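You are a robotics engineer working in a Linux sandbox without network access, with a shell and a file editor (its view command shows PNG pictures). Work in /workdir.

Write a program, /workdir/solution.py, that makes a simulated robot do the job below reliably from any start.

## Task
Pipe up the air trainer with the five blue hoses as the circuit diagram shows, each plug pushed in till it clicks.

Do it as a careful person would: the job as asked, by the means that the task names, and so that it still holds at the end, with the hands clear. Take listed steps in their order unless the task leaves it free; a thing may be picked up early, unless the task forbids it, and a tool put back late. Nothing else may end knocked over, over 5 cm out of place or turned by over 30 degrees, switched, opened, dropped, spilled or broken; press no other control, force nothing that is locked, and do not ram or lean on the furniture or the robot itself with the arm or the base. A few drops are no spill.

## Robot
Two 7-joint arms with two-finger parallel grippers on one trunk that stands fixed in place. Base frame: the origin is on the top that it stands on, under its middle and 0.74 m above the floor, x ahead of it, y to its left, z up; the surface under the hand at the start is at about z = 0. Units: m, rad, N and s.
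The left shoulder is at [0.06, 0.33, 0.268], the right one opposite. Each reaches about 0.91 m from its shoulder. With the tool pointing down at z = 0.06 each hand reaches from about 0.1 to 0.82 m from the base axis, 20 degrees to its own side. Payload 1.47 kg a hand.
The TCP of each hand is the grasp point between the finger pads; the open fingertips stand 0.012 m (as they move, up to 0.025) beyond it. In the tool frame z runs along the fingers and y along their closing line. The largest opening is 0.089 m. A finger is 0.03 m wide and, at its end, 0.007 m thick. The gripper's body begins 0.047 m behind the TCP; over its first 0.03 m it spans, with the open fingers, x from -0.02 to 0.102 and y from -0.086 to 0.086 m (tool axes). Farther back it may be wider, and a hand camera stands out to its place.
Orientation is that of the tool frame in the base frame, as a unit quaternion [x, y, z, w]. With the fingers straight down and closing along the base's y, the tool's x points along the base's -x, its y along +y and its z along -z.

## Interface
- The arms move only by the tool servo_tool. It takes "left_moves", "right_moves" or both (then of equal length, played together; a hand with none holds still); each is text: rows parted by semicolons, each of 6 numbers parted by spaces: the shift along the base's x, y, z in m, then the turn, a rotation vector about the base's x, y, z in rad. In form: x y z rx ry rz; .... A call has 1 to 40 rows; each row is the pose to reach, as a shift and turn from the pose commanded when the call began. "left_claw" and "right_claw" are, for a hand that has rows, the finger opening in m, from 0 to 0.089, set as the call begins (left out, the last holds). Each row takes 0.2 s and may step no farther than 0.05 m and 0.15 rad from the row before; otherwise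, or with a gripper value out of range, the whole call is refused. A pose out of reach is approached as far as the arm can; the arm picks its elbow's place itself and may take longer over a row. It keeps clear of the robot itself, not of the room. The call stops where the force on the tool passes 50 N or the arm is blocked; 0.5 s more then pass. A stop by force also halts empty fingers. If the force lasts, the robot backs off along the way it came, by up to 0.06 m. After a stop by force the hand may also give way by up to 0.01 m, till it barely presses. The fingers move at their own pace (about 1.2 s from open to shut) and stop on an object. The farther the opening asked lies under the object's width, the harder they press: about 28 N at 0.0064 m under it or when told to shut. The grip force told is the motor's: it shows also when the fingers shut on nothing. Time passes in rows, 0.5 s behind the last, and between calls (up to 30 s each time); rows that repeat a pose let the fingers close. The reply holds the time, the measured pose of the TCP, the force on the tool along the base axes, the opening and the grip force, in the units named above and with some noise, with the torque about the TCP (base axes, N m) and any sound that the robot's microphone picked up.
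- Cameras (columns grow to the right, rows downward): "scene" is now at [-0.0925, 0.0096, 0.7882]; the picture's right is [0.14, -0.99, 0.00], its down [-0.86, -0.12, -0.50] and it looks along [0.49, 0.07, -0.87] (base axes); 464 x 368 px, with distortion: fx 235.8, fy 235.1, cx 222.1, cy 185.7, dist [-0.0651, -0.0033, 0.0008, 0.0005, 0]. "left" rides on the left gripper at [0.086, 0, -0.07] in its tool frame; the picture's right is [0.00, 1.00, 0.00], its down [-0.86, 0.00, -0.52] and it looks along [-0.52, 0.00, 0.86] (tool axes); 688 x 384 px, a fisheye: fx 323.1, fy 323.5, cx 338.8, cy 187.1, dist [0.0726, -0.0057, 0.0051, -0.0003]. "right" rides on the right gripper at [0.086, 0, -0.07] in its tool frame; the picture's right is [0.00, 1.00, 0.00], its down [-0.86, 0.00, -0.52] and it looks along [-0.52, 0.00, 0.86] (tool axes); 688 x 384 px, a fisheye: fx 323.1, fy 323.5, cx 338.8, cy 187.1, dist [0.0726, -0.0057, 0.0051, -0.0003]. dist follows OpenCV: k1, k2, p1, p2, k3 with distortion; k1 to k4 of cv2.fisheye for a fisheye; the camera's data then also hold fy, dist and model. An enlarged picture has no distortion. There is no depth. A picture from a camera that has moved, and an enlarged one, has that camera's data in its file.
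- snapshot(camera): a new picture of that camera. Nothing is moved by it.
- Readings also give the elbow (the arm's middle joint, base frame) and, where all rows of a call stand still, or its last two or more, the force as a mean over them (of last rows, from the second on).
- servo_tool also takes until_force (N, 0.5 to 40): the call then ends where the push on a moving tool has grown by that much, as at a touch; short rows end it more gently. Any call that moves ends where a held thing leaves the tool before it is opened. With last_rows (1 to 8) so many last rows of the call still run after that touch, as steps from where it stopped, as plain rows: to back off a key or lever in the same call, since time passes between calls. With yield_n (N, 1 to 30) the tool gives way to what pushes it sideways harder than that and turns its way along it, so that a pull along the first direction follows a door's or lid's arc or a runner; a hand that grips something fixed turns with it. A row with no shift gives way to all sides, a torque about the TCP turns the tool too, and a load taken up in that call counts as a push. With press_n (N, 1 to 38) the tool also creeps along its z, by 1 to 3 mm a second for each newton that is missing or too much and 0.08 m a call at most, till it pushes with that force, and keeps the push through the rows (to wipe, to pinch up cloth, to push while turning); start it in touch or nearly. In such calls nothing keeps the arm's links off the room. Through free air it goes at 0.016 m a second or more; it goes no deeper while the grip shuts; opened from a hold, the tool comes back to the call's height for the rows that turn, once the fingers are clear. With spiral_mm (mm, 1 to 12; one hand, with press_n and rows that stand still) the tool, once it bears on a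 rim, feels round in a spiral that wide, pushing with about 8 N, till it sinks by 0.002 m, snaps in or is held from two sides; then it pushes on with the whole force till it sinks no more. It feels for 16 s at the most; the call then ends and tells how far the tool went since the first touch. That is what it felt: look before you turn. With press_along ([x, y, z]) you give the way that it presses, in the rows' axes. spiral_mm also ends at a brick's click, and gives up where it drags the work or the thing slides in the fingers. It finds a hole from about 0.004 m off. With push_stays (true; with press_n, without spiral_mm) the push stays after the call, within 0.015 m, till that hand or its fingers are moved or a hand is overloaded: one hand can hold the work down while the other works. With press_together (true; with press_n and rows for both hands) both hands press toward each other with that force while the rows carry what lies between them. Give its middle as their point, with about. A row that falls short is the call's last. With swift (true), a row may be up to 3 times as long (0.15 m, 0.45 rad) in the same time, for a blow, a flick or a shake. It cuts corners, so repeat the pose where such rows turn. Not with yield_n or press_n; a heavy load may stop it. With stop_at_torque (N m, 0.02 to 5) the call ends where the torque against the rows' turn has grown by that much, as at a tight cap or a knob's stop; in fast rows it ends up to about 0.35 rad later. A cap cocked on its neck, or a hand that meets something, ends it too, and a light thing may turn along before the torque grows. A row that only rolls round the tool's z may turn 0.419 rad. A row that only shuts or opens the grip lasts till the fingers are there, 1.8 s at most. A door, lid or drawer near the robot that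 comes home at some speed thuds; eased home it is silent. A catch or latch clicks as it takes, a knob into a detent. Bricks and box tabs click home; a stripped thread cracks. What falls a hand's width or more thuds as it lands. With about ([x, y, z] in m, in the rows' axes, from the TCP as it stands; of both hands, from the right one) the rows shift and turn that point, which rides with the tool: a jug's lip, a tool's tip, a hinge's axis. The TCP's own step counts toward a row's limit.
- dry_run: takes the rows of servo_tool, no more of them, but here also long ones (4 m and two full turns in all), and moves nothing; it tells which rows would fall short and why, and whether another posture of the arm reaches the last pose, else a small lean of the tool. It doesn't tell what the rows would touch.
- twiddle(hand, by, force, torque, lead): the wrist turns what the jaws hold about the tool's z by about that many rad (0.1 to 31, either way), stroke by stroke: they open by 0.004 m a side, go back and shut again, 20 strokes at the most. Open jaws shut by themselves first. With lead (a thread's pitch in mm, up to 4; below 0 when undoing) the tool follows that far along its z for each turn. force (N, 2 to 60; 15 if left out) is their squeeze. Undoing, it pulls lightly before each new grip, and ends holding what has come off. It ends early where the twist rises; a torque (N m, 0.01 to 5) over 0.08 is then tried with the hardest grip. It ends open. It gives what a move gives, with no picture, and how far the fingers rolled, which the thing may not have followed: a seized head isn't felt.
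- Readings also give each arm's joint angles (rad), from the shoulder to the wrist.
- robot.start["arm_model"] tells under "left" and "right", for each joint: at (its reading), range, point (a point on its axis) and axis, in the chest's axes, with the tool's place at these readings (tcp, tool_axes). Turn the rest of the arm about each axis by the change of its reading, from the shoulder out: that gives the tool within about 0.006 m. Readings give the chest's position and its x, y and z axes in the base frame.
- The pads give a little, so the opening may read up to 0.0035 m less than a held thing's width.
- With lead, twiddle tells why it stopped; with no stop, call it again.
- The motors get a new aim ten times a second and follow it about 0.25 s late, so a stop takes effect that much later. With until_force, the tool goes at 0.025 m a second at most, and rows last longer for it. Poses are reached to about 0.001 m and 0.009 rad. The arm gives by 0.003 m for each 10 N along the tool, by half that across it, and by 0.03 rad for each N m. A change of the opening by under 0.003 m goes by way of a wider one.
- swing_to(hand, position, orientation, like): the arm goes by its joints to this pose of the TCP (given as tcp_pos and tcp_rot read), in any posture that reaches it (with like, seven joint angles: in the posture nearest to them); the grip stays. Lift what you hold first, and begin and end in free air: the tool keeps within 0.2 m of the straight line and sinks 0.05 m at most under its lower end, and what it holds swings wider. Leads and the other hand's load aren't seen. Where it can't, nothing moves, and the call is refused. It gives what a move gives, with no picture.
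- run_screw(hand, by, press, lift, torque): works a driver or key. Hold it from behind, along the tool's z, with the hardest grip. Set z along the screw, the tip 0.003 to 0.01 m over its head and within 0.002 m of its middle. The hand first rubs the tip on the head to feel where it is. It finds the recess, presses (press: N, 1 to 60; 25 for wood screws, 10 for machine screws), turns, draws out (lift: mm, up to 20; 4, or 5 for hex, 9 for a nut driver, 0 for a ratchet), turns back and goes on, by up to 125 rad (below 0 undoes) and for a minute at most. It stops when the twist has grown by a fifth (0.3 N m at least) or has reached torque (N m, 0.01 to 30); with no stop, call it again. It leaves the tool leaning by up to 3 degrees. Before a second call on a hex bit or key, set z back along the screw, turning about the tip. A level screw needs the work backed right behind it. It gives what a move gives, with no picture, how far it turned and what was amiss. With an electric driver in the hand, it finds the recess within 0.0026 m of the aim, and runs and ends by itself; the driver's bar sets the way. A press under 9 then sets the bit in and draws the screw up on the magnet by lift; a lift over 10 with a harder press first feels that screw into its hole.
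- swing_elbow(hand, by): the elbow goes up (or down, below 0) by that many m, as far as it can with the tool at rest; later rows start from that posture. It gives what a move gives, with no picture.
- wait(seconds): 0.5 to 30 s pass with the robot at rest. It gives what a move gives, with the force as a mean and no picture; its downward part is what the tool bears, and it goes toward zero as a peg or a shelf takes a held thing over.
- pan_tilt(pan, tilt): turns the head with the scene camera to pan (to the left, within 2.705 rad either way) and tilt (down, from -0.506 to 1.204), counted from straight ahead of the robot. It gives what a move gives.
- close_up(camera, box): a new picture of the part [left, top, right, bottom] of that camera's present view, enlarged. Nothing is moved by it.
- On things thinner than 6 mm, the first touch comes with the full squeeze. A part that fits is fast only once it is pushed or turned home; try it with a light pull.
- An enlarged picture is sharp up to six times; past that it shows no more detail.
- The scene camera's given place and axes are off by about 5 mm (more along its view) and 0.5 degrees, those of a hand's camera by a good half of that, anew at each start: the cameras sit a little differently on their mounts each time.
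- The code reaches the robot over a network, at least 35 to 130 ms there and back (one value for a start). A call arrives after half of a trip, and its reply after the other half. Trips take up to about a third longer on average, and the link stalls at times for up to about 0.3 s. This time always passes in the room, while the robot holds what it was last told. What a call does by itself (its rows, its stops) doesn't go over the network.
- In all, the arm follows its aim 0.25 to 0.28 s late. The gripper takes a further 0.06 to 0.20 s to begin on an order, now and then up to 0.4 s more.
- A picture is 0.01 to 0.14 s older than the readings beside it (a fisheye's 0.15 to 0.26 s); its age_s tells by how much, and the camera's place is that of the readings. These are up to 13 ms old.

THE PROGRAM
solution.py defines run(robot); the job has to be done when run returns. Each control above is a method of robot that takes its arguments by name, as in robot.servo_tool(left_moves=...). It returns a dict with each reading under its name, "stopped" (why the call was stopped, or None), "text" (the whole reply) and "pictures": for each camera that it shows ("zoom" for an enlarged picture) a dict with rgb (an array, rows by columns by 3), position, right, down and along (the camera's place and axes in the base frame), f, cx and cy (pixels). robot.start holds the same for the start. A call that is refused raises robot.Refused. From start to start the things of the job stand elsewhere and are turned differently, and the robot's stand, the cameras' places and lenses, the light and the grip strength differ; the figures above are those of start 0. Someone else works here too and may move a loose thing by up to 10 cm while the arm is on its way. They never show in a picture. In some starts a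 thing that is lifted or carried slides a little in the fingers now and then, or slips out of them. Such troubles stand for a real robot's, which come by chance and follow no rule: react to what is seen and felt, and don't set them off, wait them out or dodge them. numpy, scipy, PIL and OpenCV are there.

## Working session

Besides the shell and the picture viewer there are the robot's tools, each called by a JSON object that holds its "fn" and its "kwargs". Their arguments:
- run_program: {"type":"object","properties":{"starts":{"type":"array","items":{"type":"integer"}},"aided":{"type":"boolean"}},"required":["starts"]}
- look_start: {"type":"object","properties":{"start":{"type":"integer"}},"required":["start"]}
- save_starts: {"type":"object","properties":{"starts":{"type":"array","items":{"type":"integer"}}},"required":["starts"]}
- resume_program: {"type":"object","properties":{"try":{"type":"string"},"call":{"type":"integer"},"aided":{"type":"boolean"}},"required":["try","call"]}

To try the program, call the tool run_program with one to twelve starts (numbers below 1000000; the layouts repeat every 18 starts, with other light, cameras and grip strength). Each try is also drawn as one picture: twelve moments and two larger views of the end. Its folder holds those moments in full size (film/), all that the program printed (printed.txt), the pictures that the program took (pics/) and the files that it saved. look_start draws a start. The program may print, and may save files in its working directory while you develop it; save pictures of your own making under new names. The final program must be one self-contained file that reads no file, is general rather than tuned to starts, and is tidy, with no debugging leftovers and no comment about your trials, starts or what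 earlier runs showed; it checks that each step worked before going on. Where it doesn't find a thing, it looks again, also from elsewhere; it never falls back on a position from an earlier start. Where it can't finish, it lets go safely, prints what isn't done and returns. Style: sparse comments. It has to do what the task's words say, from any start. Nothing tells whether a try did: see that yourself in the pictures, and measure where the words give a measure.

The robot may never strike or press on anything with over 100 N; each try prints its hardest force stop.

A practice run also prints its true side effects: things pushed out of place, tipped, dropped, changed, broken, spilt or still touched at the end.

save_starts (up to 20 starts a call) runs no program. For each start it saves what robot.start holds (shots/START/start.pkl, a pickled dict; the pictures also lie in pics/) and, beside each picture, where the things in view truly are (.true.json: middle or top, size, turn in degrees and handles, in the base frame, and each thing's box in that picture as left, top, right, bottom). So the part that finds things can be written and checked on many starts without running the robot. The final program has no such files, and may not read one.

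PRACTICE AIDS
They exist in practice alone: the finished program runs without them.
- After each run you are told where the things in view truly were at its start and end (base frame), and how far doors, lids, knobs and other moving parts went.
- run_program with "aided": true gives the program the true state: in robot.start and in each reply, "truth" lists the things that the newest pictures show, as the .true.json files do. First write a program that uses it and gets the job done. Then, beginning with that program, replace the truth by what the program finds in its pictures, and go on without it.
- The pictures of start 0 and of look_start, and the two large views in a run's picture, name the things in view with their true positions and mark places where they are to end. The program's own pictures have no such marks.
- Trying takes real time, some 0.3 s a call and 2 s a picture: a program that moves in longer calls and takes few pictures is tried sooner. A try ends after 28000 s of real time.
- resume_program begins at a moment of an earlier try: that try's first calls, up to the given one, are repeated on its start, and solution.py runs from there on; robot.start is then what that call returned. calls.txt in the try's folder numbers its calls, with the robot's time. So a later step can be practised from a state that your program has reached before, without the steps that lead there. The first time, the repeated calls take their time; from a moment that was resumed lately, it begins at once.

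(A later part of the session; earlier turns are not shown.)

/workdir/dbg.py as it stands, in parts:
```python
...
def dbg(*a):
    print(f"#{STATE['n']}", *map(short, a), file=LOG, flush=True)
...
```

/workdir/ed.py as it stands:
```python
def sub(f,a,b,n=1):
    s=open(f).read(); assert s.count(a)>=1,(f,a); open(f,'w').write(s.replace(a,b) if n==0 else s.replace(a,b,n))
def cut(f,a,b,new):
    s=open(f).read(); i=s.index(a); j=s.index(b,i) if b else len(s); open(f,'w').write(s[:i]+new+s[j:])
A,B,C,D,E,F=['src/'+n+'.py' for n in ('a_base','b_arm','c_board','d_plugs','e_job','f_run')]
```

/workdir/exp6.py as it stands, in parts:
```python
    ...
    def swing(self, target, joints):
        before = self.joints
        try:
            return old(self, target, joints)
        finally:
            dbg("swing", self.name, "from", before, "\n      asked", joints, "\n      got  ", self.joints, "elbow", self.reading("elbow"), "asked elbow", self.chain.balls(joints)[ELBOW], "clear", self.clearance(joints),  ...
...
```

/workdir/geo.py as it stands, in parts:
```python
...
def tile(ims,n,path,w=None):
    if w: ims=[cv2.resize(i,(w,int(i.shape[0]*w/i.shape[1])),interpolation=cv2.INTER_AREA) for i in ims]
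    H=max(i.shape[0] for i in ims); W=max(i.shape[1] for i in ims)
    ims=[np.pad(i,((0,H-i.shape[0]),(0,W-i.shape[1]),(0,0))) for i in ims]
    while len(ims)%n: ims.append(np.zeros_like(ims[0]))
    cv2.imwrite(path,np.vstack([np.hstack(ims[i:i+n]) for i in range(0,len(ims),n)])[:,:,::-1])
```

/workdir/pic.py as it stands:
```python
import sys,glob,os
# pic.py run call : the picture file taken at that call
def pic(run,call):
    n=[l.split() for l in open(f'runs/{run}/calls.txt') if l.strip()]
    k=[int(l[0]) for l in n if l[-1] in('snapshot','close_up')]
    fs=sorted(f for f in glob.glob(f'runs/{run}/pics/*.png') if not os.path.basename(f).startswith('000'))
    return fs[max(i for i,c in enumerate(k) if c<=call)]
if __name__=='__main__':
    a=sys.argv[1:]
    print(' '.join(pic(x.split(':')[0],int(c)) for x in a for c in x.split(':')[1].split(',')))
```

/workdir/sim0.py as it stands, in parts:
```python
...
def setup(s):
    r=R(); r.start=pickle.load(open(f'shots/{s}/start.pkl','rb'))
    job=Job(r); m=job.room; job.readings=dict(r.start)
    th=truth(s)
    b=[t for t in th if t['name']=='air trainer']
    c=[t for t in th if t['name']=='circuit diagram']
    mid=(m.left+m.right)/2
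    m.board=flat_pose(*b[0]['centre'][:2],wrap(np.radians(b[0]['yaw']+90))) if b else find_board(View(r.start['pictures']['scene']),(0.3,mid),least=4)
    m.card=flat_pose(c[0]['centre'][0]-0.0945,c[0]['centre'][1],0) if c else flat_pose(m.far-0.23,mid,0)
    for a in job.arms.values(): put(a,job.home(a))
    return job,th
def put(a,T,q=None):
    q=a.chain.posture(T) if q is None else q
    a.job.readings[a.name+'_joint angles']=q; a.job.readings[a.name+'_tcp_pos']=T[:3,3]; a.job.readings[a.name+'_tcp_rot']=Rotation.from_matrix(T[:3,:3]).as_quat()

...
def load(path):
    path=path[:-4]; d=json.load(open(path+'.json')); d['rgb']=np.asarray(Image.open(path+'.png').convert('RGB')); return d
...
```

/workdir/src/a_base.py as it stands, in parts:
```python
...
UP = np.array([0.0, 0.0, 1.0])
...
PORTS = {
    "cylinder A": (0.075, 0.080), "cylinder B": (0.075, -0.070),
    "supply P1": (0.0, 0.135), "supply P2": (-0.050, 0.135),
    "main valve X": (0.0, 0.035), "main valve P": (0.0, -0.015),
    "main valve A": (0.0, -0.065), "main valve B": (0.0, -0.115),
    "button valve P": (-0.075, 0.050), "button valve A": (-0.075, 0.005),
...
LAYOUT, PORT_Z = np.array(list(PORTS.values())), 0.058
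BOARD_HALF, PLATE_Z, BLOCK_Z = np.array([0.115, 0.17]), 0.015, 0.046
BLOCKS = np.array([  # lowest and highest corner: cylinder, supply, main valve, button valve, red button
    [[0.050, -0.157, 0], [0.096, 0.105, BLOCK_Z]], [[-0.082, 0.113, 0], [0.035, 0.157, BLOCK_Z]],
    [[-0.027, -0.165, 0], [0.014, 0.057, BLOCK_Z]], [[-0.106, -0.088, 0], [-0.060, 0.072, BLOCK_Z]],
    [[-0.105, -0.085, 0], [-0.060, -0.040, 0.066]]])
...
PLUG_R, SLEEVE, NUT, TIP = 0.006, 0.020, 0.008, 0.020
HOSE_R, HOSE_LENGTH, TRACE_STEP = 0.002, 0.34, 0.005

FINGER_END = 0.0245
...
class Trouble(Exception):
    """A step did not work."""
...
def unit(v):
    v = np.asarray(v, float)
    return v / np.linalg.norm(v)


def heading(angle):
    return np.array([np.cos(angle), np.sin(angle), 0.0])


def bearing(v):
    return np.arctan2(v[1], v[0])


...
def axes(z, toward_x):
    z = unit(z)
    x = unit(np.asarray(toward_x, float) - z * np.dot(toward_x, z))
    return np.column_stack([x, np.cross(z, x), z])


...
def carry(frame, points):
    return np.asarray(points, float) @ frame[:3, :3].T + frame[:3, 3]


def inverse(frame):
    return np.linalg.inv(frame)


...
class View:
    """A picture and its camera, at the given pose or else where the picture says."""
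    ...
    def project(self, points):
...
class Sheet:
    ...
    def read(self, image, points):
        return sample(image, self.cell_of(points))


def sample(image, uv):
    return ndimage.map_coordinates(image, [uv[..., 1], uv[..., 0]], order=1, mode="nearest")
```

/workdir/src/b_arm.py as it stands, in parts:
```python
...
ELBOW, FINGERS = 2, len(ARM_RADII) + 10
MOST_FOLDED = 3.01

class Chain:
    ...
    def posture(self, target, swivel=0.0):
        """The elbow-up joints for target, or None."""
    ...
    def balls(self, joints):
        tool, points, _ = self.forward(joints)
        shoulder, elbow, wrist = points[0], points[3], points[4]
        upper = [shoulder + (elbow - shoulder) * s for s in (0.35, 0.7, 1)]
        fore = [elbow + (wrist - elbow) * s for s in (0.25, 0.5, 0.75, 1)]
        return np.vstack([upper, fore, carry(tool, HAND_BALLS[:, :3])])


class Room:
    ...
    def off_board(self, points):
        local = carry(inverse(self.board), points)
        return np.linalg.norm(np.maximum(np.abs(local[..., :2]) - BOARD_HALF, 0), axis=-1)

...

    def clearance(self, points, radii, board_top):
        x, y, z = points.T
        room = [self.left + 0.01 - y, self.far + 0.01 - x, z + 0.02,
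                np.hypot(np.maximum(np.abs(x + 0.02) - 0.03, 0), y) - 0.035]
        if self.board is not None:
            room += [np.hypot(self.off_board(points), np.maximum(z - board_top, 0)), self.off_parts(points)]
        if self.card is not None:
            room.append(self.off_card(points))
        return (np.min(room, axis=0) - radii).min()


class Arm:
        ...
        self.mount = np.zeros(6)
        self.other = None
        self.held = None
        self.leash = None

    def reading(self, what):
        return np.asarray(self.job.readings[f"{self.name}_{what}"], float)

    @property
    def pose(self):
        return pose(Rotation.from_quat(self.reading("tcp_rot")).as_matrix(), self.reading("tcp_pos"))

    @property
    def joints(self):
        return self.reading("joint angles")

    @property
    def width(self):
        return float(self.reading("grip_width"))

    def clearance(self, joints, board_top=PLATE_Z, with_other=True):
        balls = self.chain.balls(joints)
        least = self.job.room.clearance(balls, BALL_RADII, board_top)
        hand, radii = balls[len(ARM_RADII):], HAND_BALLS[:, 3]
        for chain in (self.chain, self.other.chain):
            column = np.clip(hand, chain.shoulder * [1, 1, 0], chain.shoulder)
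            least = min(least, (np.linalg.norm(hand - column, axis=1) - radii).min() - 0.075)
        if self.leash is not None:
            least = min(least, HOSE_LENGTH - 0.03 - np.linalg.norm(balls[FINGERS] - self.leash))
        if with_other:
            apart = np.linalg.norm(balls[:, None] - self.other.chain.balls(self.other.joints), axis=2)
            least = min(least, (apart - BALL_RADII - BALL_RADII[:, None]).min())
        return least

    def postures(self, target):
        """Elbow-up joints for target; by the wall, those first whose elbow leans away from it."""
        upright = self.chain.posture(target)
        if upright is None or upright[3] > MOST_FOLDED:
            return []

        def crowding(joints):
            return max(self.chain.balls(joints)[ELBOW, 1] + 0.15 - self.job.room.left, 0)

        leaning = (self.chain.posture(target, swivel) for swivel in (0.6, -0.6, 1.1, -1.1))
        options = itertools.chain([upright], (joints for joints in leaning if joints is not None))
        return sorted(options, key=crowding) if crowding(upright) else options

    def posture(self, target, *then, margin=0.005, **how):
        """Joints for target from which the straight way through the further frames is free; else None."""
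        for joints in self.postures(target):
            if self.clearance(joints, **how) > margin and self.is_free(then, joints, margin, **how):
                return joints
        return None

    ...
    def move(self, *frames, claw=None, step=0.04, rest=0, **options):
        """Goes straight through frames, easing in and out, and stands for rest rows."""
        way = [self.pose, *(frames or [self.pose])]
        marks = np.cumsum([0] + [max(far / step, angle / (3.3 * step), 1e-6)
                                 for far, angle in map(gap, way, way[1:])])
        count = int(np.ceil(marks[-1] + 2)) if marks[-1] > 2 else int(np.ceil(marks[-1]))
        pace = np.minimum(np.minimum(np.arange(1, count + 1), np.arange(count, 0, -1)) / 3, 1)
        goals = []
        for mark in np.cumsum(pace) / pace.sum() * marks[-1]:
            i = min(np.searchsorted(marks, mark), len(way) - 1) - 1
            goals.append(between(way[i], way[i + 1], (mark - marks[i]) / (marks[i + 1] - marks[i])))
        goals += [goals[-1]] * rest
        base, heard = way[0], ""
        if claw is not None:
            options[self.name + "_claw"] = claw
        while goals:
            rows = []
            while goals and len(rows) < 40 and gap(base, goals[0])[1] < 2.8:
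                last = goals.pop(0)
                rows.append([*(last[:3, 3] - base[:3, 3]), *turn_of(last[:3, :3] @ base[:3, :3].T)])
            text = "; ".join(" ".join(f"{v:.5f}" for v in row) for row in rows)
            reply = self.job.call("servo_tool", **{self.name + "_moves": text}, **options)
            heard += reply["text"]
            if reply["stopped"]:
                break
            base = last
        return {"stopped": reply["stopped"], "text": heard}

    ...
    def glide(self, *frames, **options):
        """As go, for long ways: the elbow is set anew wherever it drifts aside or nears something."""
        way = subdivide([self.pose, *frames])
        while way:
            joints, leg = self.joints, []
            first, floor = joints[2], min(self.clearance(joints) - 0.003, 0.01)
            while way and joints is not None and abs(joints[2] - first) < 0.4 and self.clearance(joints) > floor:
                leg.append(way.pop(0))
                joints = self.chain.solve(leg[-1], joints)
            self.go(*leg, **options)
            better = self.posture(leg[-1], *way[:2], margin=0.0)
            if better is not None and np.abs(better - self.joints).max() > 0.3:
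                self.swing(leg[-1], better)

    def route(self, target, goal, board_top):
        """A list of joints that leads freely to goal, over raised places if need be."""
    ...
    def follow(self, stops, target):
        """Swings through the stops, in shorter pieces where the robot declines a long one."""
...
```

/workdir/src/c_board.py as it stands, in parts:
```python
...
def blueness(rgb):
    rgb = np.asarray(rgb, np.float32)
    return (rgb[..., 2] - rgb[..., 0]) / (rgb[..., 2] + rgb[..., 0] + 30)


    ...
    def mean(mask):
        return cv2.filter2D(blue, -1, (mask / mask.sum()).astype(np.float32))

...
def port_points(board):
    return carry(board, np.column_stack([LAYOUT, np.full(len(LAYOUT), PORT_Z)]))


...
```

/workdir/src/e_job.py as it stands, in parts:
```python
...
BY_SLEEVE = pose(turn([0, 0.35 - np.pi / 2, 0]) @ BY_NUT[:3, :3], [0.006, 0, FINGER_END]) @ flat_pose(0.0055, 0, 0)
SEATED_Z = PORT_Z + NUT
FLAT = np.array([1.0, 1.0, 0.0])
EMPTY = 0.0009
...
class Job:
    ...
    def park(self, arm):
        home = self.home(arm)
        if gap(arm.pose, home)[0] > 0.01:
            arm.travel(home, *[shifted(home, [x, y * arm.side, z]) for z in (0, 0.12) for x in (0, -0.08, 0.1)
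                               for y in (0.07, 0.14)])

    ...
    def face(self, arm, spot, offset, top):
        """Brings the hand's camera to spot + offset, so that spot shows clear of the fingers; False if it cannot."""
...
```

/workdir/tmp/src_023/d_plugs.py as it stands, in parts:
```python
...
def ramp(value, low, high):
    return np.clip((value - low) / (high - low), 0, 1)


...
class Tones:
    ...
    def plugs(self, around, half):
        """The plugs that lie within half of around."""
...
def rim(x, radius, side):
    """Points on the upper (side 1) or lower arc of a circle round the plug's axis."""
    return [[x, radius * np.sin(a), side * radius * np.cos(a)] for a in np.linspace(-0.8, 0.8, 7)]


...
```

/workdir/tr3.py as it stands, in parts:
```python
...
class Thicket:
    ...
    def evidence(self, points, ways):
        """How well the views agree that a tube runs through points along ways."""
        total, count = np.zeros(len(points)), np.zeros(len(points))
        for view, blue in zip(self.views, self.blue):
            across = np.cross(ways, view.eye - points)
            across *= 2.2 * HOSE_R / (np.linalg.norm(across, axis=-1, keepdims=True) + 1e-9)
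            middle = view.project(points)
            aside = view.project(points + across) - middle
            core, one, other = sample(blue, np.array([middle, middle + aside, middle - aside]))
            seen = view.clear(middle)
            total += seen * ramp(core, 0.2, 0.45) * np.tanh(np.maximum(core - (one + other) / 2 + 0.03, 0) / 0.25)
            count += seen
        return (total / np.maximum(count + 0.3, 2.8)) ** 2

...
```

View /workdir/tmp/a.png

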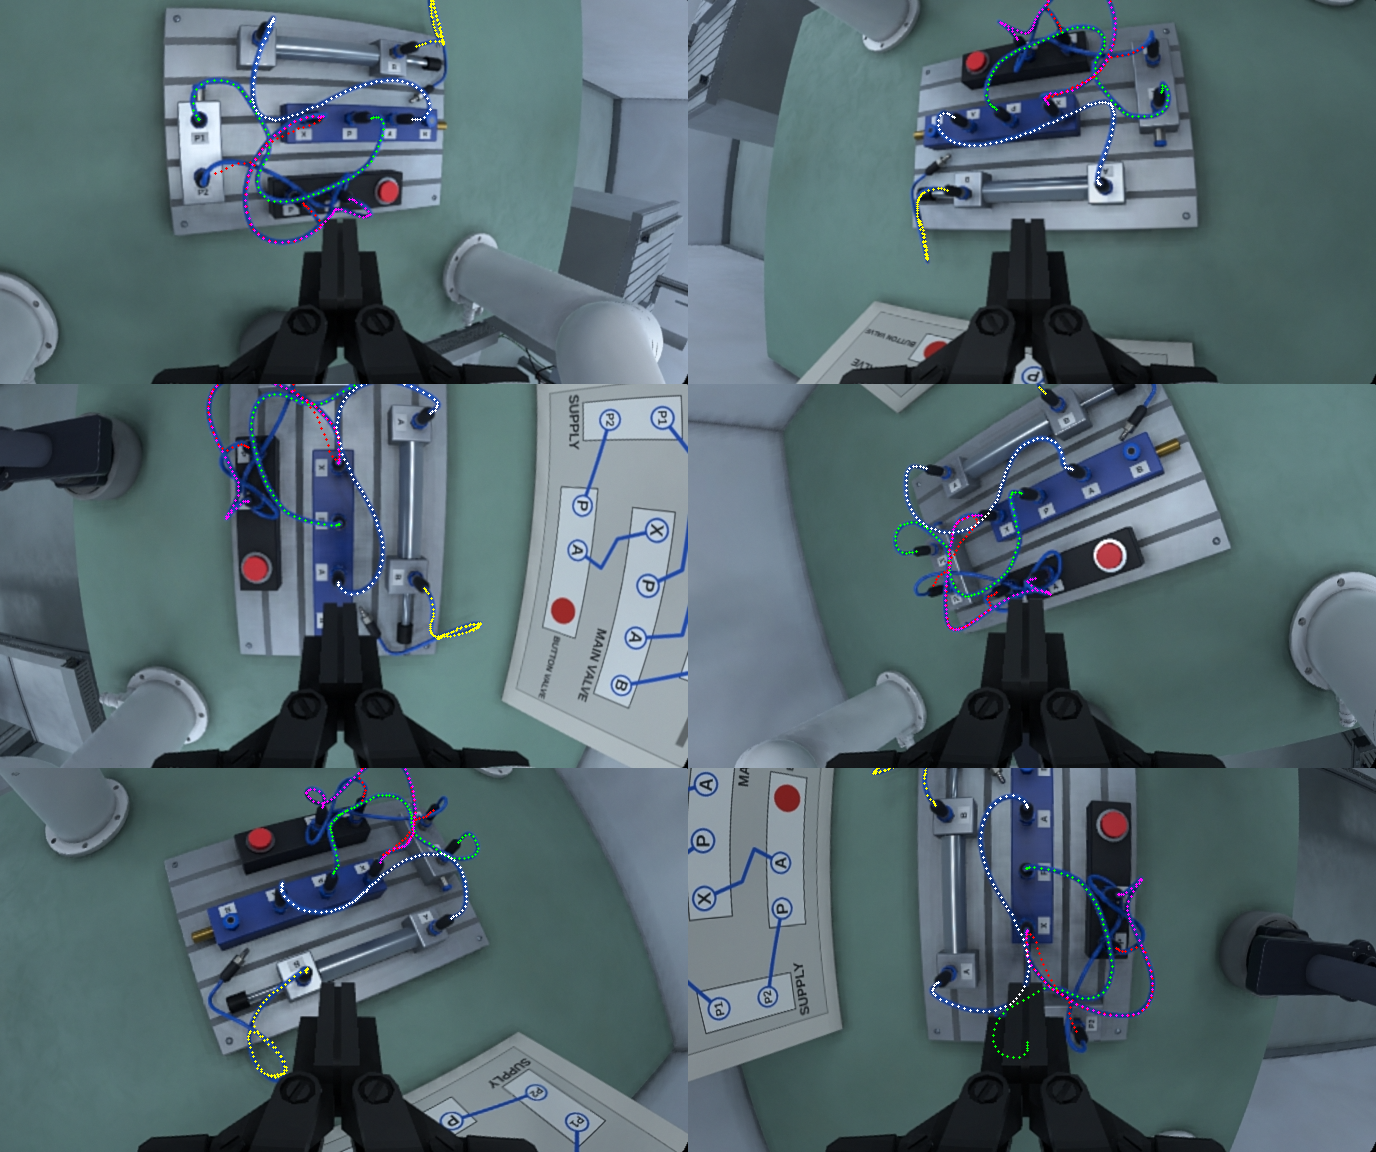

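```bash
cd /workdir; cp -r src tmp/src_027; cat > src/d_thicket.py <<'EOF'
# ---------------------------------------------------------------- hoses in space

BENDS = np.array([bend * heading(2 * np.pi * k / count)[:2]
                  for bend, count in ((0, 1), (0.12, 6), (0.32, 8), (0.65, 10)) for k in range(count)])
ASKEW = np.array([0.48, 0.6, 0.64])


def past_fingers(view, uv):
    """Which pixels of a hand camera's view show the room, not the shut fingers."""
    u, v = ((uv - view.centre) / view.focal).T
    inside = np.all((uv >= 1) & (uv <= np.array(view.rgb.shape[1::-1]) - 2), -1)
    return inside & ((v < 0.07) | (np.abs(u) > 0.066 + 0.2 * v + 1.2 * np.maximum(v - 0.3, 0)))


def sure_part(course, proof):
    """A traced course as far as the views bear it out."""
    weak = np.flatnonzero(np.convolve(proof, np.ones(5) / 5, "valid") < 0.17)
    count = weak[0] + 2 if len(weak) else len(proof)
    while count and proof[count - 1] < 0.25:
        count -= 1
    return course[:count + 1]


class Thicket:
    """The hoses on and round the trainer, traced through several views of the hands' cameras."""

    def __init__(self, views):
        self.views = views
        self.blue = [cv2.GaussianBlur(blueness(view.rgb), (0, 0), 0.7) for view in views]
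        self.known = np.full((1, 3), 9.0)

    def evidence(self, points, ways):
        """How well the views agree that a tube runs through points along ways."""
        total, count = np.zeros(len(points)), np.zeros(len(points))
        for view, blue in zip(self.views, self.blue):
            across = np.cross(ways, view.eye - points)
            across *= 2.2 * HOSE_R / (np.linalg.norm(across, axis=-1, keepdims=True) + 1e-9)
            middle = view.project(points)
            aside = view.project(points + across) - middle
            core, one, other = sample(blue, np.array([middle, middle + aside, middle - aside]))
            seen = past_fingers(view, middle)
            total += seen * ramp(core, 0.2, 0.45) * np.tanh(np.maximum(core - (one + other) / 2 + 0.03, 0) / 0.25)
            count += seen
        return (total / np.maximum(count + 0.3, 2.8)) ** 2

    def trace(self, start, way, length=HOSE_LENGTH, goal=None):
        """The likeliest course, off known ones, of a tube that leaves start along way; and each step's evidence."""
        cost, known = 0.5 * (BENDS ** 2).sum(1), cKDTree(self.known)
        ways = np.array([unit([*bend, 0.5]) for bend in BENDS]) @ axes(way, ASKEW).T
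        courses, scores, proofs = np.tile(start, (len(ways), 1, 1)), -cost, np.zeros((len(ways), 0))
        for left in np.arange(length - TRACE_STEP, -1e-6, -TRACE_STEP):
            first = np.cross(ways, ASKEW)
            first /= np.linalg.norm(first, axis=1, keepdims=True)
            parent = np.repeat(np.arange(len(ways)), len(BENDS))
            ways = (ways[:, None] + BENDS @ np.stack([first, np.cross(ways, first)], 1)).reshape(-1, 3)
            ways /= np.linalg.norm(ways, axis=1, keepdims=True)
            points = courses[parent, -1] + ways * TRACE_STEP
            proof = self.evidence(points, ways) * ramp(known.query(points, distance_upper_bound=0.005)[0], 0.002, 0.004)
            scores = scores[parent] + proof - np.resize(cost, len(parent))
            if goal is not None:
                scores -= 100 * np.maximum(np.linalg.norm(points - goal, axis=1) - left - 0.01, 0)
            order = np.argsort(-scores)
            cells = np.round(np.column_stack([points / 0.002, ways / 0.4]))[order] @ 301.0 ** np.arange(6)
            keep = order[np.sort(np.unique(cells, return_index=True)[1])[:300]]
            courses, points, ways = courses[parent[keep]], points[keep, None], ways[keep]
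            again = (np.linalg.norm(courses[:, :-3] - points, axis=-1) < 0.0035).any(1)
            scores = scores[keep] - again * proof[keep]
            proofs = np.column_stack([proofs[parent[keep]], proof[keep]])
            courses = np.concatenate([courses, points], 1)
        return courses[np.argmax(scores)], proofs[np.argmax(scores)]

    def is_open(self, port):
        """Whether a port is in view and no tube rises from where its plug would end."""
        top = port + UP * (NUT + SLEEVE)
        return (sum(past_fingers(view, view.project([top]))[0] for view in self.views) > 2
                and self.trace(top, UP, 0.015)[1].mean() < 0.28)

    def learn(self, one, other):
        """Notes the course of the hose between two ports."""
        ends = [port + UP * (NUT + SLEEVE) for port in (one, other)]
        traces = [self.trace(start, UP, goal=goal) for start, goal in (ends, ends[::-1])]
        course, proof = max(traces, key=lambda trace: trace[1].sum())
        sure = np.flatnonzero(proof > 0.25)
        self.known = np.vstack([self.known, course[sure + 1], (course[sure] + course[sure + 1]) / 2])

    def leaving(self, port):
        """The course of the hose that is plugged into port, from its far end on."""
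        return sure_part(*self.trace(port + UP * (NUT + SLEEVE), UP))[::-1]

    def stray(self, board):
        """The course of a hose that lies on the trainer but is not known, or None."""
        grid = carry(board, np.mgrid[-0.12:0.12:0.003, -0.175:0.175:0.003, 0.017:0.08:0.003].reshape(3, -1).T)
        grid = grid[cKDTree(np.vstack([self.known, port_points(board)])).query(grid)[0] > 0.016]
        ways = np.array([heading(angle) for angle in np.arange(4) * np.pi / 4])
        proofs = np.array([self.evidence(grid, way) for way in ways])
        for _ in range(4):
            way, i = np.unravel_index(np.argmax(proofs), proofs.shape)
            course = sure_part(*self.trace(grid[i], ways[way]))
            if len(course) > 2:
                course = sure_part(*self.trace(course[-1], unit(course[-3] - course[-1])))
            if len(course) * TRACE_STEP > 0.5 * HOSE_LENGTH:
                return course
            proofs[:, cKDTree(np.vstack([course, grid[i]])).query(grid)[0] < 0.016] = 0
        return None


EOF
cat > t14.py <<'EOF'
import sys
exec(open('sim0.py').read())
np.set_printoptions(precision=3,suppress=True,linewidth=200)
for f in sys.argv[1:]:
    d=pickle.load(open(f,'rb')); views=[View(*v) for v in d['views']]
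    ports=dict(zip(PORTS,port_points(d['board'])))
    th=Thicket(views); plugs=np.array([t['centre'] for t in d['truth'] if t['name']=='hose plug'])
    ims=[v.rgb.copy() for v in views]; out=[]; cs=[]
    t0=time.time()
    out.append(str({k for k in ports if not th.is_open(ports[k])}^d['plugged']))
    for a,b in d['wiring']:
        if {a,b}<=d['plugged']:
            n=len(th.known); th.learn(ports[a],ports[b]); out.append((len(th.known)-n)//2)
    cs.append(th.known)
    t1=time.time()
    if d['anchor']:
        c=th.leaving(ports[d['anchor']]); cs.append(c)
        end=c[0]+unit(c[0]-c[2])*0.02
        loose=plugs[np.min(np.linalg.norm(plugs[:,None]-(port_points(d['board'])+UP*0.008),axis=2),1)>0.005]
        out.append(f"ANCHOR {d['anchor']} {len(c)} {np.linalg.norm(loose-end,axis=1).min()*1000:.0f}")
    s=th.stray(d['board']); out.append(f"stray {None if s is None else len(s)}")
    if s is not None and d['anchor']: out.append(f"on anchor hose {np.mean(cKDTree(c).query(s)[0]<0.005):.2f}")
    for c,col in zip(cs,[(255,0,0),(255,255,0)]):
        for im,v in zip(ims,views):
            for x in v.project(c): cv2.circle(im,tuple(int(y) for y in np.round(x)),1,col,-1)
    print(f.split('/')[1][4:],f.split('_')[-1],len(views),*out,round(t1-t0),round(time.time()-t1),flush=True)
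while len(ims)%2: ims.append(ims[0]*0)
Image.fromarray(np.vstack([np.hstack(ims[i:i+2]) for i in range(0,len(ims),2)])).save('tmp/a.png')
EOF
(python3 t14.py runs/027_start*/views_drop.pkl > tmp/o1.txt 2>&1 & python3 t14.py runs/027_start*/views_[0-9].pkl > tmp/o2.txt 2>&1; wait); cat tmp/o1.txt tmp/o2.txt
```

```text
start11 drop.pkl 6 set() 67 68 68 50 ANCHOR cylinder B 69 5 stray 53 on anchor hose 0.00 23 17
start12 drop.pkl 6 set() 55 68 ANCHOR supply P1 69 8 stray 68 on anchor hose 1.00 14 15
start14 drop.pkl 6 set() 68 68 68 ANCHOR main valve A 69 8 stray 69 on anchor hose 0.99 18 16
start15 drop.pkl 6 set() 68 68 ANCHOR supply P1 69 5 stray 69 on anchor hose 0.86 13 16
start17 drop.pkl 6 set() 67 68 51 ANCHOR main valve A 69 9 stray 69 on anchor hose 0.45 21 21
start23 drop.pkl 6 set() 68 45 ANCHOR supply P1 69 6 stray 69 on anchor hose 0.59 12 15
start26 drop.pkl 6 set() 68 67 65 ANCHOR main valve A 69 5 stray 69 on anchor hose 1.00 17 18
start27 drop.pkl 5 set() 68 68 66 68 ANCHOR cylinder B 40 17 stray 54 on anchor hose 0.76 22 14
start3 drop.pkl 6 set() 66 68 68 53 ANCHOR cylinder B 69 6 stray 69 on anchor hose 0.00 25 18
start4 drop.pkl 6 set() 68 68 68 ANCHOR main valve A 69 9 stray 69 on anchor hose 0.99 21 18
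start6 drop.pkl 6 set() 67 68 68 43 ANCHOR cylinder B 67 13 stray 56 on anchor hose 0.98 28 20
start11 3.pkl 6 set() 68 68 68 50 stray 68 23 14
start12 1.pkl 6 set() 68 68 stray 69 14 20
start14 2.pkl 6 set() 68 68 68 stray 69 17 16
start15 1.pkl 6 set() 68 68 stray 69 13 21
start17 2.pkl 6 set() 68 68 51 stray 69 20 17
start23 1.pkl 6 set() 68 65 stray 66 13 15
start26 2.pkl 6 set() 68 67 65 stray 69 18 21
start27 3.pkl 5 set() 68 68 66 68 stray 69 23 11
start3 3.pkl 6 set() 67 68 65 54 stray 69 26 14
start4 2.pkl 6 set() 59 68 67 stray 69 21 15
start6 3.pkl 6 set() 67 68 68 52 stray 69 26 17
```

```bash
cd /workdir; cat > t17.py <<'EOF'
import sys
exec(open('sim0.py').read())
np.set_printoptions(precision=3,suppress=True,linewidth=200)
out=[]
for f in sys.argv[1:]:
    d=pickle.load(open(f,'rb')); views=[View(*v) for v in d['views']]
    ports=dict(zip(PORTS,port_points(d['board'])))
    th=Thicket(views)
    for a,b in d['wiring']:
        if {a,b}<=d['plugged']: th.learn(ports[a],ports[b])
    s=th.stray(d['board']); print(carry(inverse(d['board']),s[::6]).T)
    ims=[v.rgb.copy() for v in views]
    for c,col in zip([th.known,s],[(255,0,0),(255,255,0)]):
        for im,v in zip(ims,views):
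            for x in v.project(c): cv2.circle(im,tuple(int(y) for y in np.round(x)),1,col,-1)
    out.append(np.hstack(ims[:2]))
Image.fromarray(np.vstack(out)).save('tmp/a.png')
EOF
python3 t17.py runs/027_start12/views_1.pkl runs/027_start14/views_2.pkl
```

```text
[[-0.156 -0.152 -0.144 -0.129 -0.121 -0.105 -0.087 -0.086 -0.097 -0.1   -0.092 -0.096]
 [ 0.033  0.043  0.047  0.034  0.034  0.021  0.011  0.013  0.04   0.069  0.097  0.125]
 [-0.062 -0.034 -0.006  0.016  0.045  0.066  0.087  0.112  0.12   0.116  0.11   0.107]]
[[-0.11  -0.105 -0.095 -0.092 -0.078 -0.08  -0.083 -0.072 -0.061 -0.045 -0.03  -0.02 ]
 [ 0.156  0.138  0.128  0.107  0.083  0.062  0.036  0.036  0.038  0.04   0.047  0.064]
 [ 0.04   0.063  0.089  0.104  0.111  0.122  0.136  0.162  0.19   0.215  0.239  0.26 ]]
```

View /workdir/tmp/a.png

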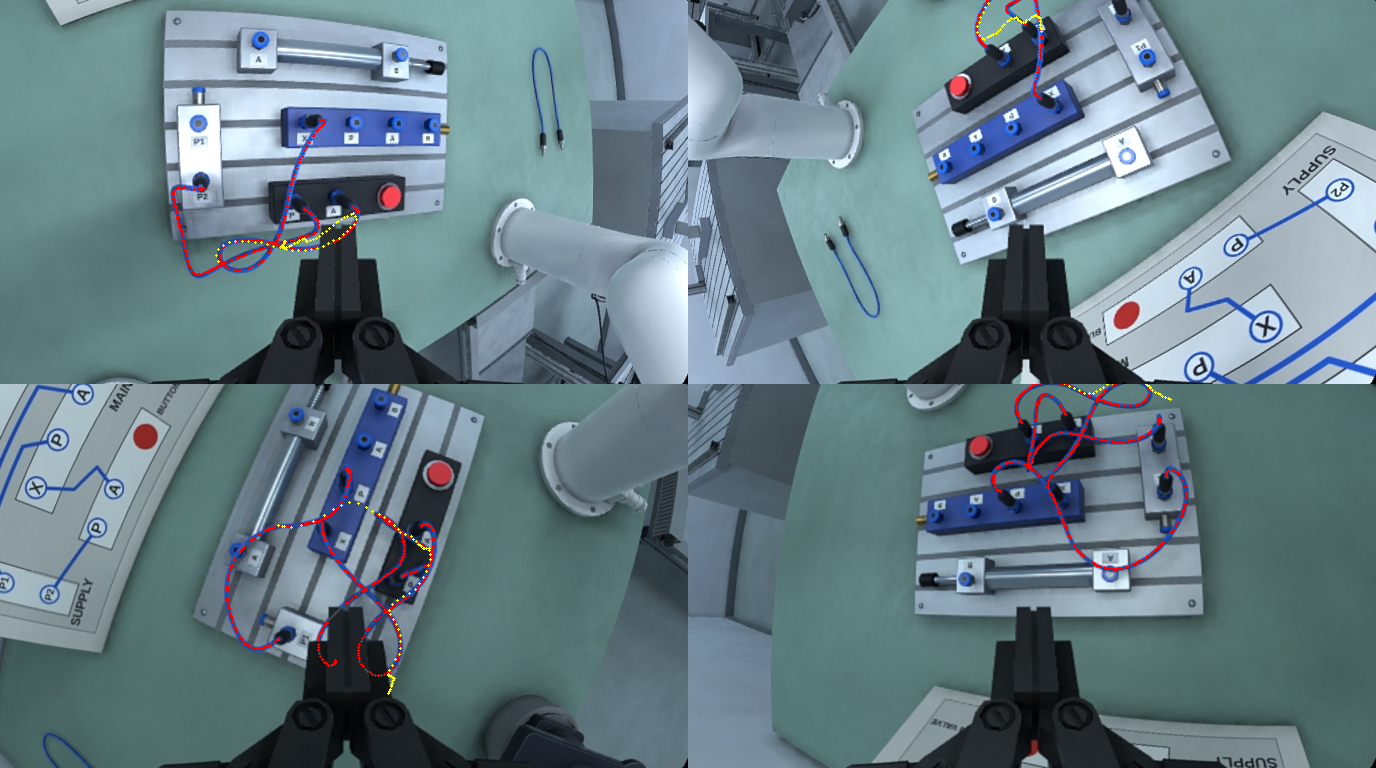

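```bash
cd /workdir; python3 - <<'EOF'
exec(open('ed.py').read())
T='src/d_thicket.py'
cut(T,'def past_fingers','def sure_part','''def past_fingers(view):
    """Where a hand camera's view shows the room, not the shut fingers or the picture's rim."""
    rows, cols = np.indices(view.rgb.shape[:2])
    u, v = (cols - view.centre[0]) / view.focal[0], (rows - view.centre[1]) / view.focal[1]
    clear = (v < 0.07) | (np.abs(u) > 0.066 + 0.2 * v + 1.2 * np.maximum(v - 0.3, 0))
    return np.pad(clear[2:-2, 2:-2], 2).astype(np.float32)


''')
sub(T,'''        self.known = np.full((1, 3), 9.0)
''','''        self.clear = [past_fingers(view) for view in views]
        self.known = np.zeros((0, 3))
''')
sub(T,'for view, blue in zip(self.views, self.blue):','for view, blue, clear in zip(self.views, self.blue, self.clear):')
sub(T,'seen = past_fingers(view, middle)','seen = sample(clear, middle)')
sub(T,'np.maximum(count + 0.3, 2.8)','np.maximum(count + 0.3, 3.5)')
sub(T,'''course, off known ones, of''','''course of''')
sub(T,'cost, known = 0.5 * (BENDS ** 2).sum(1), cKDTree(self.known)','cost = 0.5 * (BENDS ** 2).sum(1)')
sub(T,' * ramp(known.query(points, distance_upper_bound=0.005)[0], 0.002, 0.004)','')
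sub(T,'''        return (sum(past_fingers(view, view.project([top]))[0] for view in self.views) > 2
                and self.trace(top, UP, 0.015)[1].mean() < 0.28)''','''        seen = sum(sample(clear, view.project([top]))[0] for view, clear in zip(self.views, self.clear))
        return seen > 3.5 and self.trace(top, UP, 0.015)[1].mean() < 0.28''')
sub(T,'''"""Notes the course of the hose between two ports."""''','''"""Notes the course of the hose between two ports, and blots it out of the views."""''')
sub(T,'''        self.known = np.vstack([self.known, course[sure + 1], (course[sure] + course[sure + 1]) / 2])
''','''        self.known = np.vstack([self.known, course[sure + 1]])
        for view, clear in zip(self.views, self.clear):
            pixels = np.round(view.project(course)).astype(int).tolist()
            for i in sure:
                cv2.line(clear, pixels[i], pixels[i + 1], 0, 5)
''')
EOF
sed -i 's|out.append((len(th.known)-n)//2)|out.append(len(th.known)-n)|' t14.py
(python3 t14.py runs/027_start*/views_drop.pkl > tmp/o1.txt 2>&1 & python3 t14.py runs/027_start*/views_[0-9].pkl > tmp/o2.txt 2>&1; wait); cat tmp/o1.txt tmp/o2.txt
```

```text
start11 drop.pkl 6 set() 67 68 68 16 ANCHOR cylinder B 69 5 stray 69 on anchor hose 0.00 26 18
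start12 drop.pkl 6 set() 54 66 ANCHOR supply P1 69 5 stray 68 on anchor hose 1.00 13 15
start14 drop.pkl 6 {'main valve B'} 68 68 68 ANCHOR main valve A 69 9 stray 69 on anchor hose 0.97 16 14
start15 drop.pkl 6 set() 68 67 ANCHOR supply P1 69 43 stray 69 on anchor hose 1.00 12 12
start17 drop.pkl 6 set() 68 68 64 ANCHOR main valve A 69 10 stray 69 on anchor hose 0.36 18 22
start23 drop.pkl 6 set() 68 17 ANCHOR supply P1 69 4 stray 54 on anchor hose 0.00 14 24
start26 drop.pkl 6 set() 68 67 64 ANCHOR main valve A 69 6 stray 69 on anchor hose 1.00 19 15
start27 drop.pkl 5 set() 68 68 67 63 ANCHOR cylinder B 40 17 stray 54 on anchor hose 0.78 22 14
start3 drop.pkl 6 set() 66 68 68 61 ANCHOR cylinder B 69 8 stray 69 on anchor hose 1.00 21 13
start4 drop.pkl 6 set() 68 68 68 ANCHOR main valve A 69 3 stray 69 on anchor hose 0.99 17 13
start6 drop.pkl 6 set() 67 68 66 53 ANCHOR cylinder B 66 7 stray 49 on anchor hose 0.00 19 12
start11 3.pkl 6 set() 68 68 68 16 stray 69 26 15
start12 1.pkl 6 set() 68 62 stray None 13 28
start14 2.pkl 6 {'main valve B'} 68 68 68 stray None 20 22
start15 1.pkl 6 set() 68 67 stray None 11 31
start17 2.pkl 6 set() 68 68 63 stray None 22 31
start23 1.pkl 6 set() 68 10 stray 51 14 12
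start26 2.pkl 6 set() 68 66 63 stray None 19 30
start27 3.pkl 5 set() 68 68 66 62 stray None 18 20
start3 3.pkl 6 set() 67 68 65 62 stray None 19 24
start4 2.pkl 6 set() 60 68 46 stray 68 14 10
start6 3.pkl 6 set() 67 68 67 47 stray 42 21 19
```

```bash
cd /workdir; python3 - <<'EOF'
exec(open('ed.py').read())
T='src/d_thicket.py'
# ---- arms
sub(B,'MOST_FOLDED = 3.01','MOST_FOLDED, MOST_RAKED = 3.01, -1.2')
cut(B,'    def postures(self, target):','    def posture(self, target, *then','''    def postures(self, target):
        """Elbow-up joints for target, short of the joints' ends; by the wall, with the elbow leaning away."""
        def crowding(joints):
            return max(self.chain.balls(joints)[ELBOW, 1] + 0.15 - self.job.room.left, 0)

        upright = self.chain.posture(target)
        if upright is None or upright[3] > MOST_FOLDED:
            return []
        leaning = (self.chain.posture(target, swivel) for swivel in (0.6, -0.6, 1.1, -1.1))
        options = (joints for joints in itertools.chain([upright], leaning)
                   if joints is not None and joints[1] > MOST_RAKED and crowding(joints) < 0.015)
        return sorted(options, key=crowding) if crowding(upright) else options

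''')
sub(B,'''            better = self.posture(leg[-1], *way[:2], margin=0.0)
            if better is not None and np.abs(better - self.joints).max() > 0.3:
                self.swing(leg[-1], better)
''','''            better = self.posture(leg[-1], *way[:2], margin=0.0) if way else None
            if better is not None and np.abs(better - self.joints).max() > 0.3:
                self.follow(self.route(leg[-1], better, PLATE_Z) or [], leg[-1])
''')
sub(B,'''    def clearance(self, joints, board_top=PLATE_Z''','''    @property
    def overhang(self):
        """How far the held plug is from the fingers' ends, along its hose."""
        return np.linalg.norm(self.held[:3, 3] - UP * FINGER_END)

    def clearance(self, joints, board_top=PLATE_Z''')
sub(B,'HOSE_LENGTH - 0.03 - np.linalg.norm','HOSE_LENGTH - 0.015 - self.overhang - np.linalg.norm')
sub(B,'''        if reply["stopped"]:
            raise Trouble(f"the {self.name} arm was stopped''','''        dbg_swing(self, joints)
        if reply["stopped"]:
            raise Trouble(f"the {self.name} arm was stopped''')
sub(B,'''    def clearance(self, points, radii, board_top):''','''    def ground(self, points):
        """The height of what is under points, as if all ports held plugs."""
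        local = carry(inverse(self.board), points)[..., None, :2]
        blocks = np.all((local > BLOCKS[:, 0, :2]) & (local < BLOCKS[:, 1, :2]), -1) * BLOCKS[:, 1, 2]
        plugs = (np.linalg.norm(local - LAYOUT, axis=-1) < 0.01) * PLUG_TOP
        return np.max([blocks.max(-1), plugs.max(-1), (self.off_board(points) < 0.001) * PLATE_Z], axis=0)

    def clearance(self, points, radii, board_top):''')
sub(A,'HOSE_R, HOSE_LENGTH','SEATED_Z, PLUG_TOP = PORT_Z + NUT, PORT_Z + NUT + SLEEVE\nHOSE_R, HOSE_LENGTH')
sub(E,'SEATED_Z = PORT_Z + NUT\n','')
sub(T,'''    def stray(self, board):
        """The course of a hose that lies on the trainer but is not known, or None."""''','''    def stray(self, board, plugged):
        """The course of a hose that lies on the trainer and comes out of none of the plugged ports, or None."""''')
sub(T,'''            if len(course) * TRACE_STEP > 0.5 * HOSE_LENGTH:
                return course
''','''            rooted = any(np.linalg.norm(course - port - UP * (NUT + SLEEVE), axis=1).min() < 0.008 for port in plugged)
            if len(course) * TRACE_STEP > 0.5 * HOSE_LENGTH and not rooted:
                return course
''')
EOF
cat >> dbg.py <<'EOF'
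def dbg_swing(arm, joints):
    off = np.linalg.norm(arm.chain.balls(joints)[ELBOW] - arm.chain.balls(arm.joints)[ELBOW])
    if off > 0.025: dbg("ELBOW", arm.name, off, joints, arm.joints, arm.job.room.left - arm.chain.balls(arm.joints)[ELBOW, 1])
EOF
cat > t18.py <<'EOF'
import sys
exec(open('sim0.py').read())
np.set_printoptions(precision=2,suppress=True,linewidth=200)
Arm.swing=lambda self,t,q: put(self,t,q) or True
SETS={'a':[(0.12,0.18,0.34,np.pi),(-0.08,0.15,0.34,np.pi),(0.11,0.04,0.36,np.pi),(-0.05,0.04,0.36,1.57)],
      'b':[(0.12,0.17,0.35,np.pi-0.4),(-0.08,0.17,0.35,np.pi+0.4),(0.12,0.03,0.38,np.pi),(-0.07,0.05,0.38,np.pi)],
      'c':[(0.12,0.17,0.35,np.pi-0.4),(-0.08,0.17,0.35,np.pi+0.4),(0.10,0.0,0.38,1.57),(-0.07,0.05,0.38,np.pi)],}
for key,S in SETS.items():
  tot=[]
  for k in (0,4,14,17,3,12):
    job,th=setup(k); m=job.room; mid=m.board[:3,3]+UP*0.06; yaw=bearing(m.board[:3,0]); views=[]
    t=time.time()
    for arm in job.arms.values():
        for dx,dy,h,top in S:
            if job.face(arm,mid,np.array([dx,dy*arm.side,h]),top*arm.side): views.append(arm.view(job.robot.start['pictures'][arm.name]))
        job.park(arm)
    X,Y=np.meshgrid(np.linspace(-0.2,0.2,9),np.linspace(-0.28,0.28,9))
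    cnt=[sum(sample(past_fingers(v),v.project(carry(m.board,np.stack([X,Y,X*0+z],-1)))) for v in views) for z in (0.02,0.15)]
    tot.append(cnt); print(key,k,len(views),round(time.time()-t,1),end=' | ')
  tot=np.array(tot); print(); print(np.hstack([tot.min(0)[0],np.full((9,1),-1),tot.min(0)[1]]).round().astype(int))
EOF
python3 t18.py
```

```text
a 0 8 1.9 | Traceback (most recent call last):
  File "/workdir/t18.py", line 11, in <module>
    job,th=setup(k); m=job.room; mid=m.board[:3,3]+UP*0.06; yaw=bearing(m.board[:3,0]); views=[]
                                     ~~~~~~~^^^^^^
TypeError: 'NoneType' object is not subscriptable
```

```bash
cd /workdir; sed -i "s|job,th=setup(k); m=job.room;|job,th=setup(k); m=job.room; s=pickle.load(open(f'runs/027_start{k}/survey.pkl','rb')); m.board=s['board']; m.card=s['card']; m.near,m.far,m.right,m.left=s['table']; [put(a,job.home(a)) for a in job.arms.values()];|; s|for k in (0,4,14,17,3,12)|for k in (11,4,14,17,3,12)|" t18.py; python3 t18.py
```

```text
a 11 8 1.9 | a 4 8 1.3 | a 14 8 1.7 | a 17 8 2.4 | a 3 8 1.5 | a 12 8 1.7 | 
[[ 3  4  6  6  6  6  6  6  5 -1  1  2  1  4  6  6  6  6  5]
 [ 4  4  6  6  6  6  6  6  5 -1  2  2  3  5  6  6  6  5  3]
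 [ 3  6  7  8  7  6  6  7  6 -1  1  3  4  6  6  6  7  6  5]
 [ 3  6  8  8  8  8  6  5  3 -1  2  3  5  8  7  7  7  6  3]
 [ 4  6  8  8  8  8  7  2  2 -1  2  2  6  8  8  8  6  3  2]
 [ 3  6  8  8  8  8  7  4  4 -1  1  2  6  7  7  7  6  4  3]
 [ 3  4  6  6  7  7  8  8  5 -1  1  1  4  6  6  7  7  7  3]
 [ 3  4  6  6  6  6  7  7  6 -1  1  1  2  5  5  6  6  6  5]
 [ 3  4  5  5  6  6  6  7  7 -1  0  1  2  4  5  5  6  6  6]]
b 11 8 1.0 | b 4 8 1.3 | b 14 8 2.0 | b 17 8 1.7 | b 3 8 1.0 | b 12 8 1.4 | 
[[ 1  2  4  6  7  7  7  7  6 -1  1  1  2  5  6  7  6  6  6]
 [ 1  3  4  7  8  8  7  7  6 -1  1  1  2  5  7  7  7  6  5]
 [ 1  3  8  8  8  7  7  6  6 -1  0  1  2  7  8  8  7  6  4]
 [ 0  5  8  8  8  8  7  6  4 -1  0  1  5  8  8  7  6  6  1]
 [ 2  8  8  8  8  8  8  2  3 -1  0  1  8  8  8  8  5  2  2]
 [ 2  4  8  8  8  8  5  3  3 -1  0  1  7  8  8  8  6  2  2]
 [ 2  3  6  8  8  7  7  6  3 -1  1  1  4  7  8  7  7  5  1]
 [ 2  4  6  7  7  8  7  6  6 -1  1  1  4  7  7  7  7  6  2]
 [ 2  4  5  6  7  7  7  6  6 -1  1  1  5  6  7  7  7  6  5]]
c 11 8 1.3 | c 4 8 1.8 | c 14 8 2.5 | c 17 8 2.2 | c 3 8 1.7 | c 12 8 1.8 | 
[[ 2  3  3  5  5  5  6  6  5 -1  2  2  3  5  4  5  4  4  4]
 [ 3  4  4  6  6  6  6  6  5 -1  2  2  3  5  5  5  5  5  4]
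 [ 3  4  8  7  7  7  7  6  6 -1  2  3  4  6  6  6  6  5  3]
 [ 2  5  8  8  8  8  7  6  5 -1  2  3  6  8  8  7  6  6  3]
 [ 3  7  8  8  8  8  8  4  4 -1  2  3  8  8  8  8  5  4  4]
 [ 3  4  8  8  8  8  6  5  5 -1  2  3  7  8  8  8  6  4  4]
 [ 3  3  6  7  7  7  7  6  5 -1  3  3  5  6  6  6  7  5  3]
 [ 3  3  5  5  5  6  6  5  6 -1  2  2  4  5  5  5  6  5  3]
 [ 2  3  4  4  5  5  5  5  5 -1  2  2  3  4  5  5  5  4  4]]
```

```bash
cd /workdir; python3 - <<'EOF'
s=open('t18.py').read()
i=s.index('SETS='); j=s.index('for key')
s=s[:i]+"""SETS={'a':[(0.15,0.18,0.34,np.pi),(-0.05,0.15,0.34,np.pi),(0.14,0.04,0.36,np.pi),(-0.02,0.04,0.36,1.57)],
'd':[(0.15,0.18,0.34,np.pi),(-0.04,0.16,0.34,np.pi),(0.13,0.05,0.36,np.pi),(0.0,0.04,0.36,-1.57)]}
"""+s[j:]
s=s.replace('mid=m.board[:3,3]+UP*0.06','mid=m.board[:3,3]+[-0.04,0,0.07]')
open('t18.py','w').write(s)
EOF
python3 t18.py
```

```text
a 11 8 1.6 | a 4 8 1.9 | a 14 8 1.9 | a 17 8 2.3 | a 3 8 1.4 | a 12 8 2.0 | 
[[ 4  5  6  6  6  6  6  6  5 -1  2  2  4  6  6  6  6  6  4]
 [ 6  6  6  6  6  6  7  5  5 -1  2  2  5  6  6  6  6  5  4]
 [ 6  7  7  7  7  7  7  6  4 -1  2  3  6  6  6  7  7  5  3]
 [ 6  8  8  8  8  8  5  4  2 -1  2  4  8  7  8  7  5  4  2]
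 [ 6  8  8  8  8  8  2  2  2 -1  2  7  8  8  8  7  3  3  2]
 [ 6  8  8  8  8  8  5  4  3 -1  2  6  7  7  8  7  6  3  3]
 [ 5  7  6  7  7  8  8  5  4 -1  1  4  6  6  6  7  7  5  3]
 [ 4  6  6  6  6  7  7  7  5 -1  1  4  4  5  6  6  6  6  4]
 [ 4  5  5  6  6  6  6  7  5 -1  1  3  4  5  5  6  6  6  4]]
d 11 8 1.9 | d 4 8 1.3 | d 14 8 1.3 | d 17 8 2.0 | d 3 8 1.1 | d 12 8 1.2 | 
[[ 4  5  6  6  6  6  6  6  5 -1  2  2  5  6  6  6  6  6  4]
 [ 5  7  6  6  6  6  6  5  5 -1  2  2  5  6  6  6  6  5  4]
 [ 6  7  8  7  7  7  7  6  4 -1  3  3  7  6  6  7  7  4  3]
 [ 6  8  8  8  8  8  5  4  2 -1  2  4  8  7  8  7  5  4  2]
 [ 6  8  8  8  8  8  2  2  2 -1  2  8  8  8  8  7  3  3  2]
 [ 6  8  8  8  8  8  5  4  3 -1  2  5  8  7  8  7  6  3  3]
 [ 5  7  7  7  7  8  8  5  4 -1  1  4  6  6  6  7  7  5  3]
 [ 4  6  6  6  6  7  7  7  5 -1  1  4  4  5  6  6  6  5  4]
 [ 4  5  5  6  6  6  6  7  5 -1  1  3  4  5  5  6  6  5  4]]
```

```bash
cd /workdir; python3 - <<'EOF'
s=open('t18.py').read()
i=s.index('SETS='); j=s.index('for key')
s=s[:i]+"""SETS={'a':[(-0.04,0.0,0.15,0.17,np.pi),(0.03,0.06,-0.11,0.1,np.pi),(0.02,-0.06,0.09,0.1,np.pi),(-0.05,0.0,0.0,0.12,-1.57),(0.0,0.05,0.0,-0.02,1.57)],
'd':[(-0.05,0.08,0.16,0.1,np.pi),(0.03,0.08,-0.11,0.07,np.pi),(0.03,0.0,0.08,0.04,np.pi),(-0.04,0.02,0.0,0.06,-1.57)]}
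"""+s[j:]
s=s.replace('mid=m.board[:3,3]+[-0.04,0,0.07]','mid=m.board[:3,3]+[0,0,0.07]').replace('for dx,dy,h,top in S','for ax,ay,dx,dy,top in S').replace('job.face(arm,mid,np.array([dx,dy*arm.side,h])','job.face(arm,mid+[ax,ay*arm.side,0],np.array([dx,dy*arm.side,0.35])')
open('t18.py','w').write(s)
EOF
python3 t18.py
```

```text
a 11 10 2.9 | a 4 10 2.1 | a 14 10 2.0 | a 17 10 3.2 | a 3 10 1.6 | a 12 10 1.7 | 
[[ 3  4  4  6  6  6  6  6  6 -1  1  4  2  4  5  5  5  5  5]
 [ 5  5  6  6  6  6  6  7  7 -1  2  3  4  5  6  6  6  6  6]
 [ 6  6  8  8  8  8  8  8  6 -1  4  4  5  7  7  8  7  7  6]
 [ 6  7  9 10  9  8  8  7  6 -1  4  5  6  9  9  9  8  6  6]
 [ 6  8 10 10 10 10  8  7  5 -1  2  6  8 10 10 10  9  7  5]
 [ 6  8 10  9  9 10  9  8  7 -1  2  4  7  9  9  9  8  7  6]
 [ 5  7  9  8  8  9  9  9  8 -1  2  3  5  7  8  8  8  9  6]
 [ 4  6  6  6  7  7  7  7  8 -1  2  2  3  5  6  6  7  7  7]
 [ 3  2  5  6  6  6  6  6  7 -1  0  0  3  5  5  6  5  5  4]]
d 11 8 1.2 | d 4 8 1.6 | d 14 8 1.5 | d 17 8 1.5 | d 3 8 1.0 | d 12 8 1.1 | 
[[ 2  2  4  6  6  6  6  6  6 -1  1  2  2  2  5  6  6  6  6]
 [ 3  3  4  6  6  6  6  6  6 -1  1  2  2  4  6  6  6  6  5]
 [ 3  4  6  6  6  6  6  6  6 -1  2  3  3  5  6  6  6  5  5]
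 [ 4  4  7  8  8  7  7  7  5 -1  2  3  4  7  8  7  6  5  5]
 [ 4  5  8  8  8  8  7  5  4 -1  2  4  6  8  8  8  8  6  4]
 [ 4  5  8  8  8  7  7  5  4 -1  1  3  5  7  8  8  6  6  4]
 [ 4  5  6  6  6  7  7  6  4 -1  1  1  4  6  6  5  5  6  3]
 [ 3  4  6  6  6  7  7  7  7 -1  1  1  3  6  6  6  6  5  4]
 [ 3  4  5  6  6  6  6  6  6 -1  1  0  2  6  6  6  6  6  5]]
```

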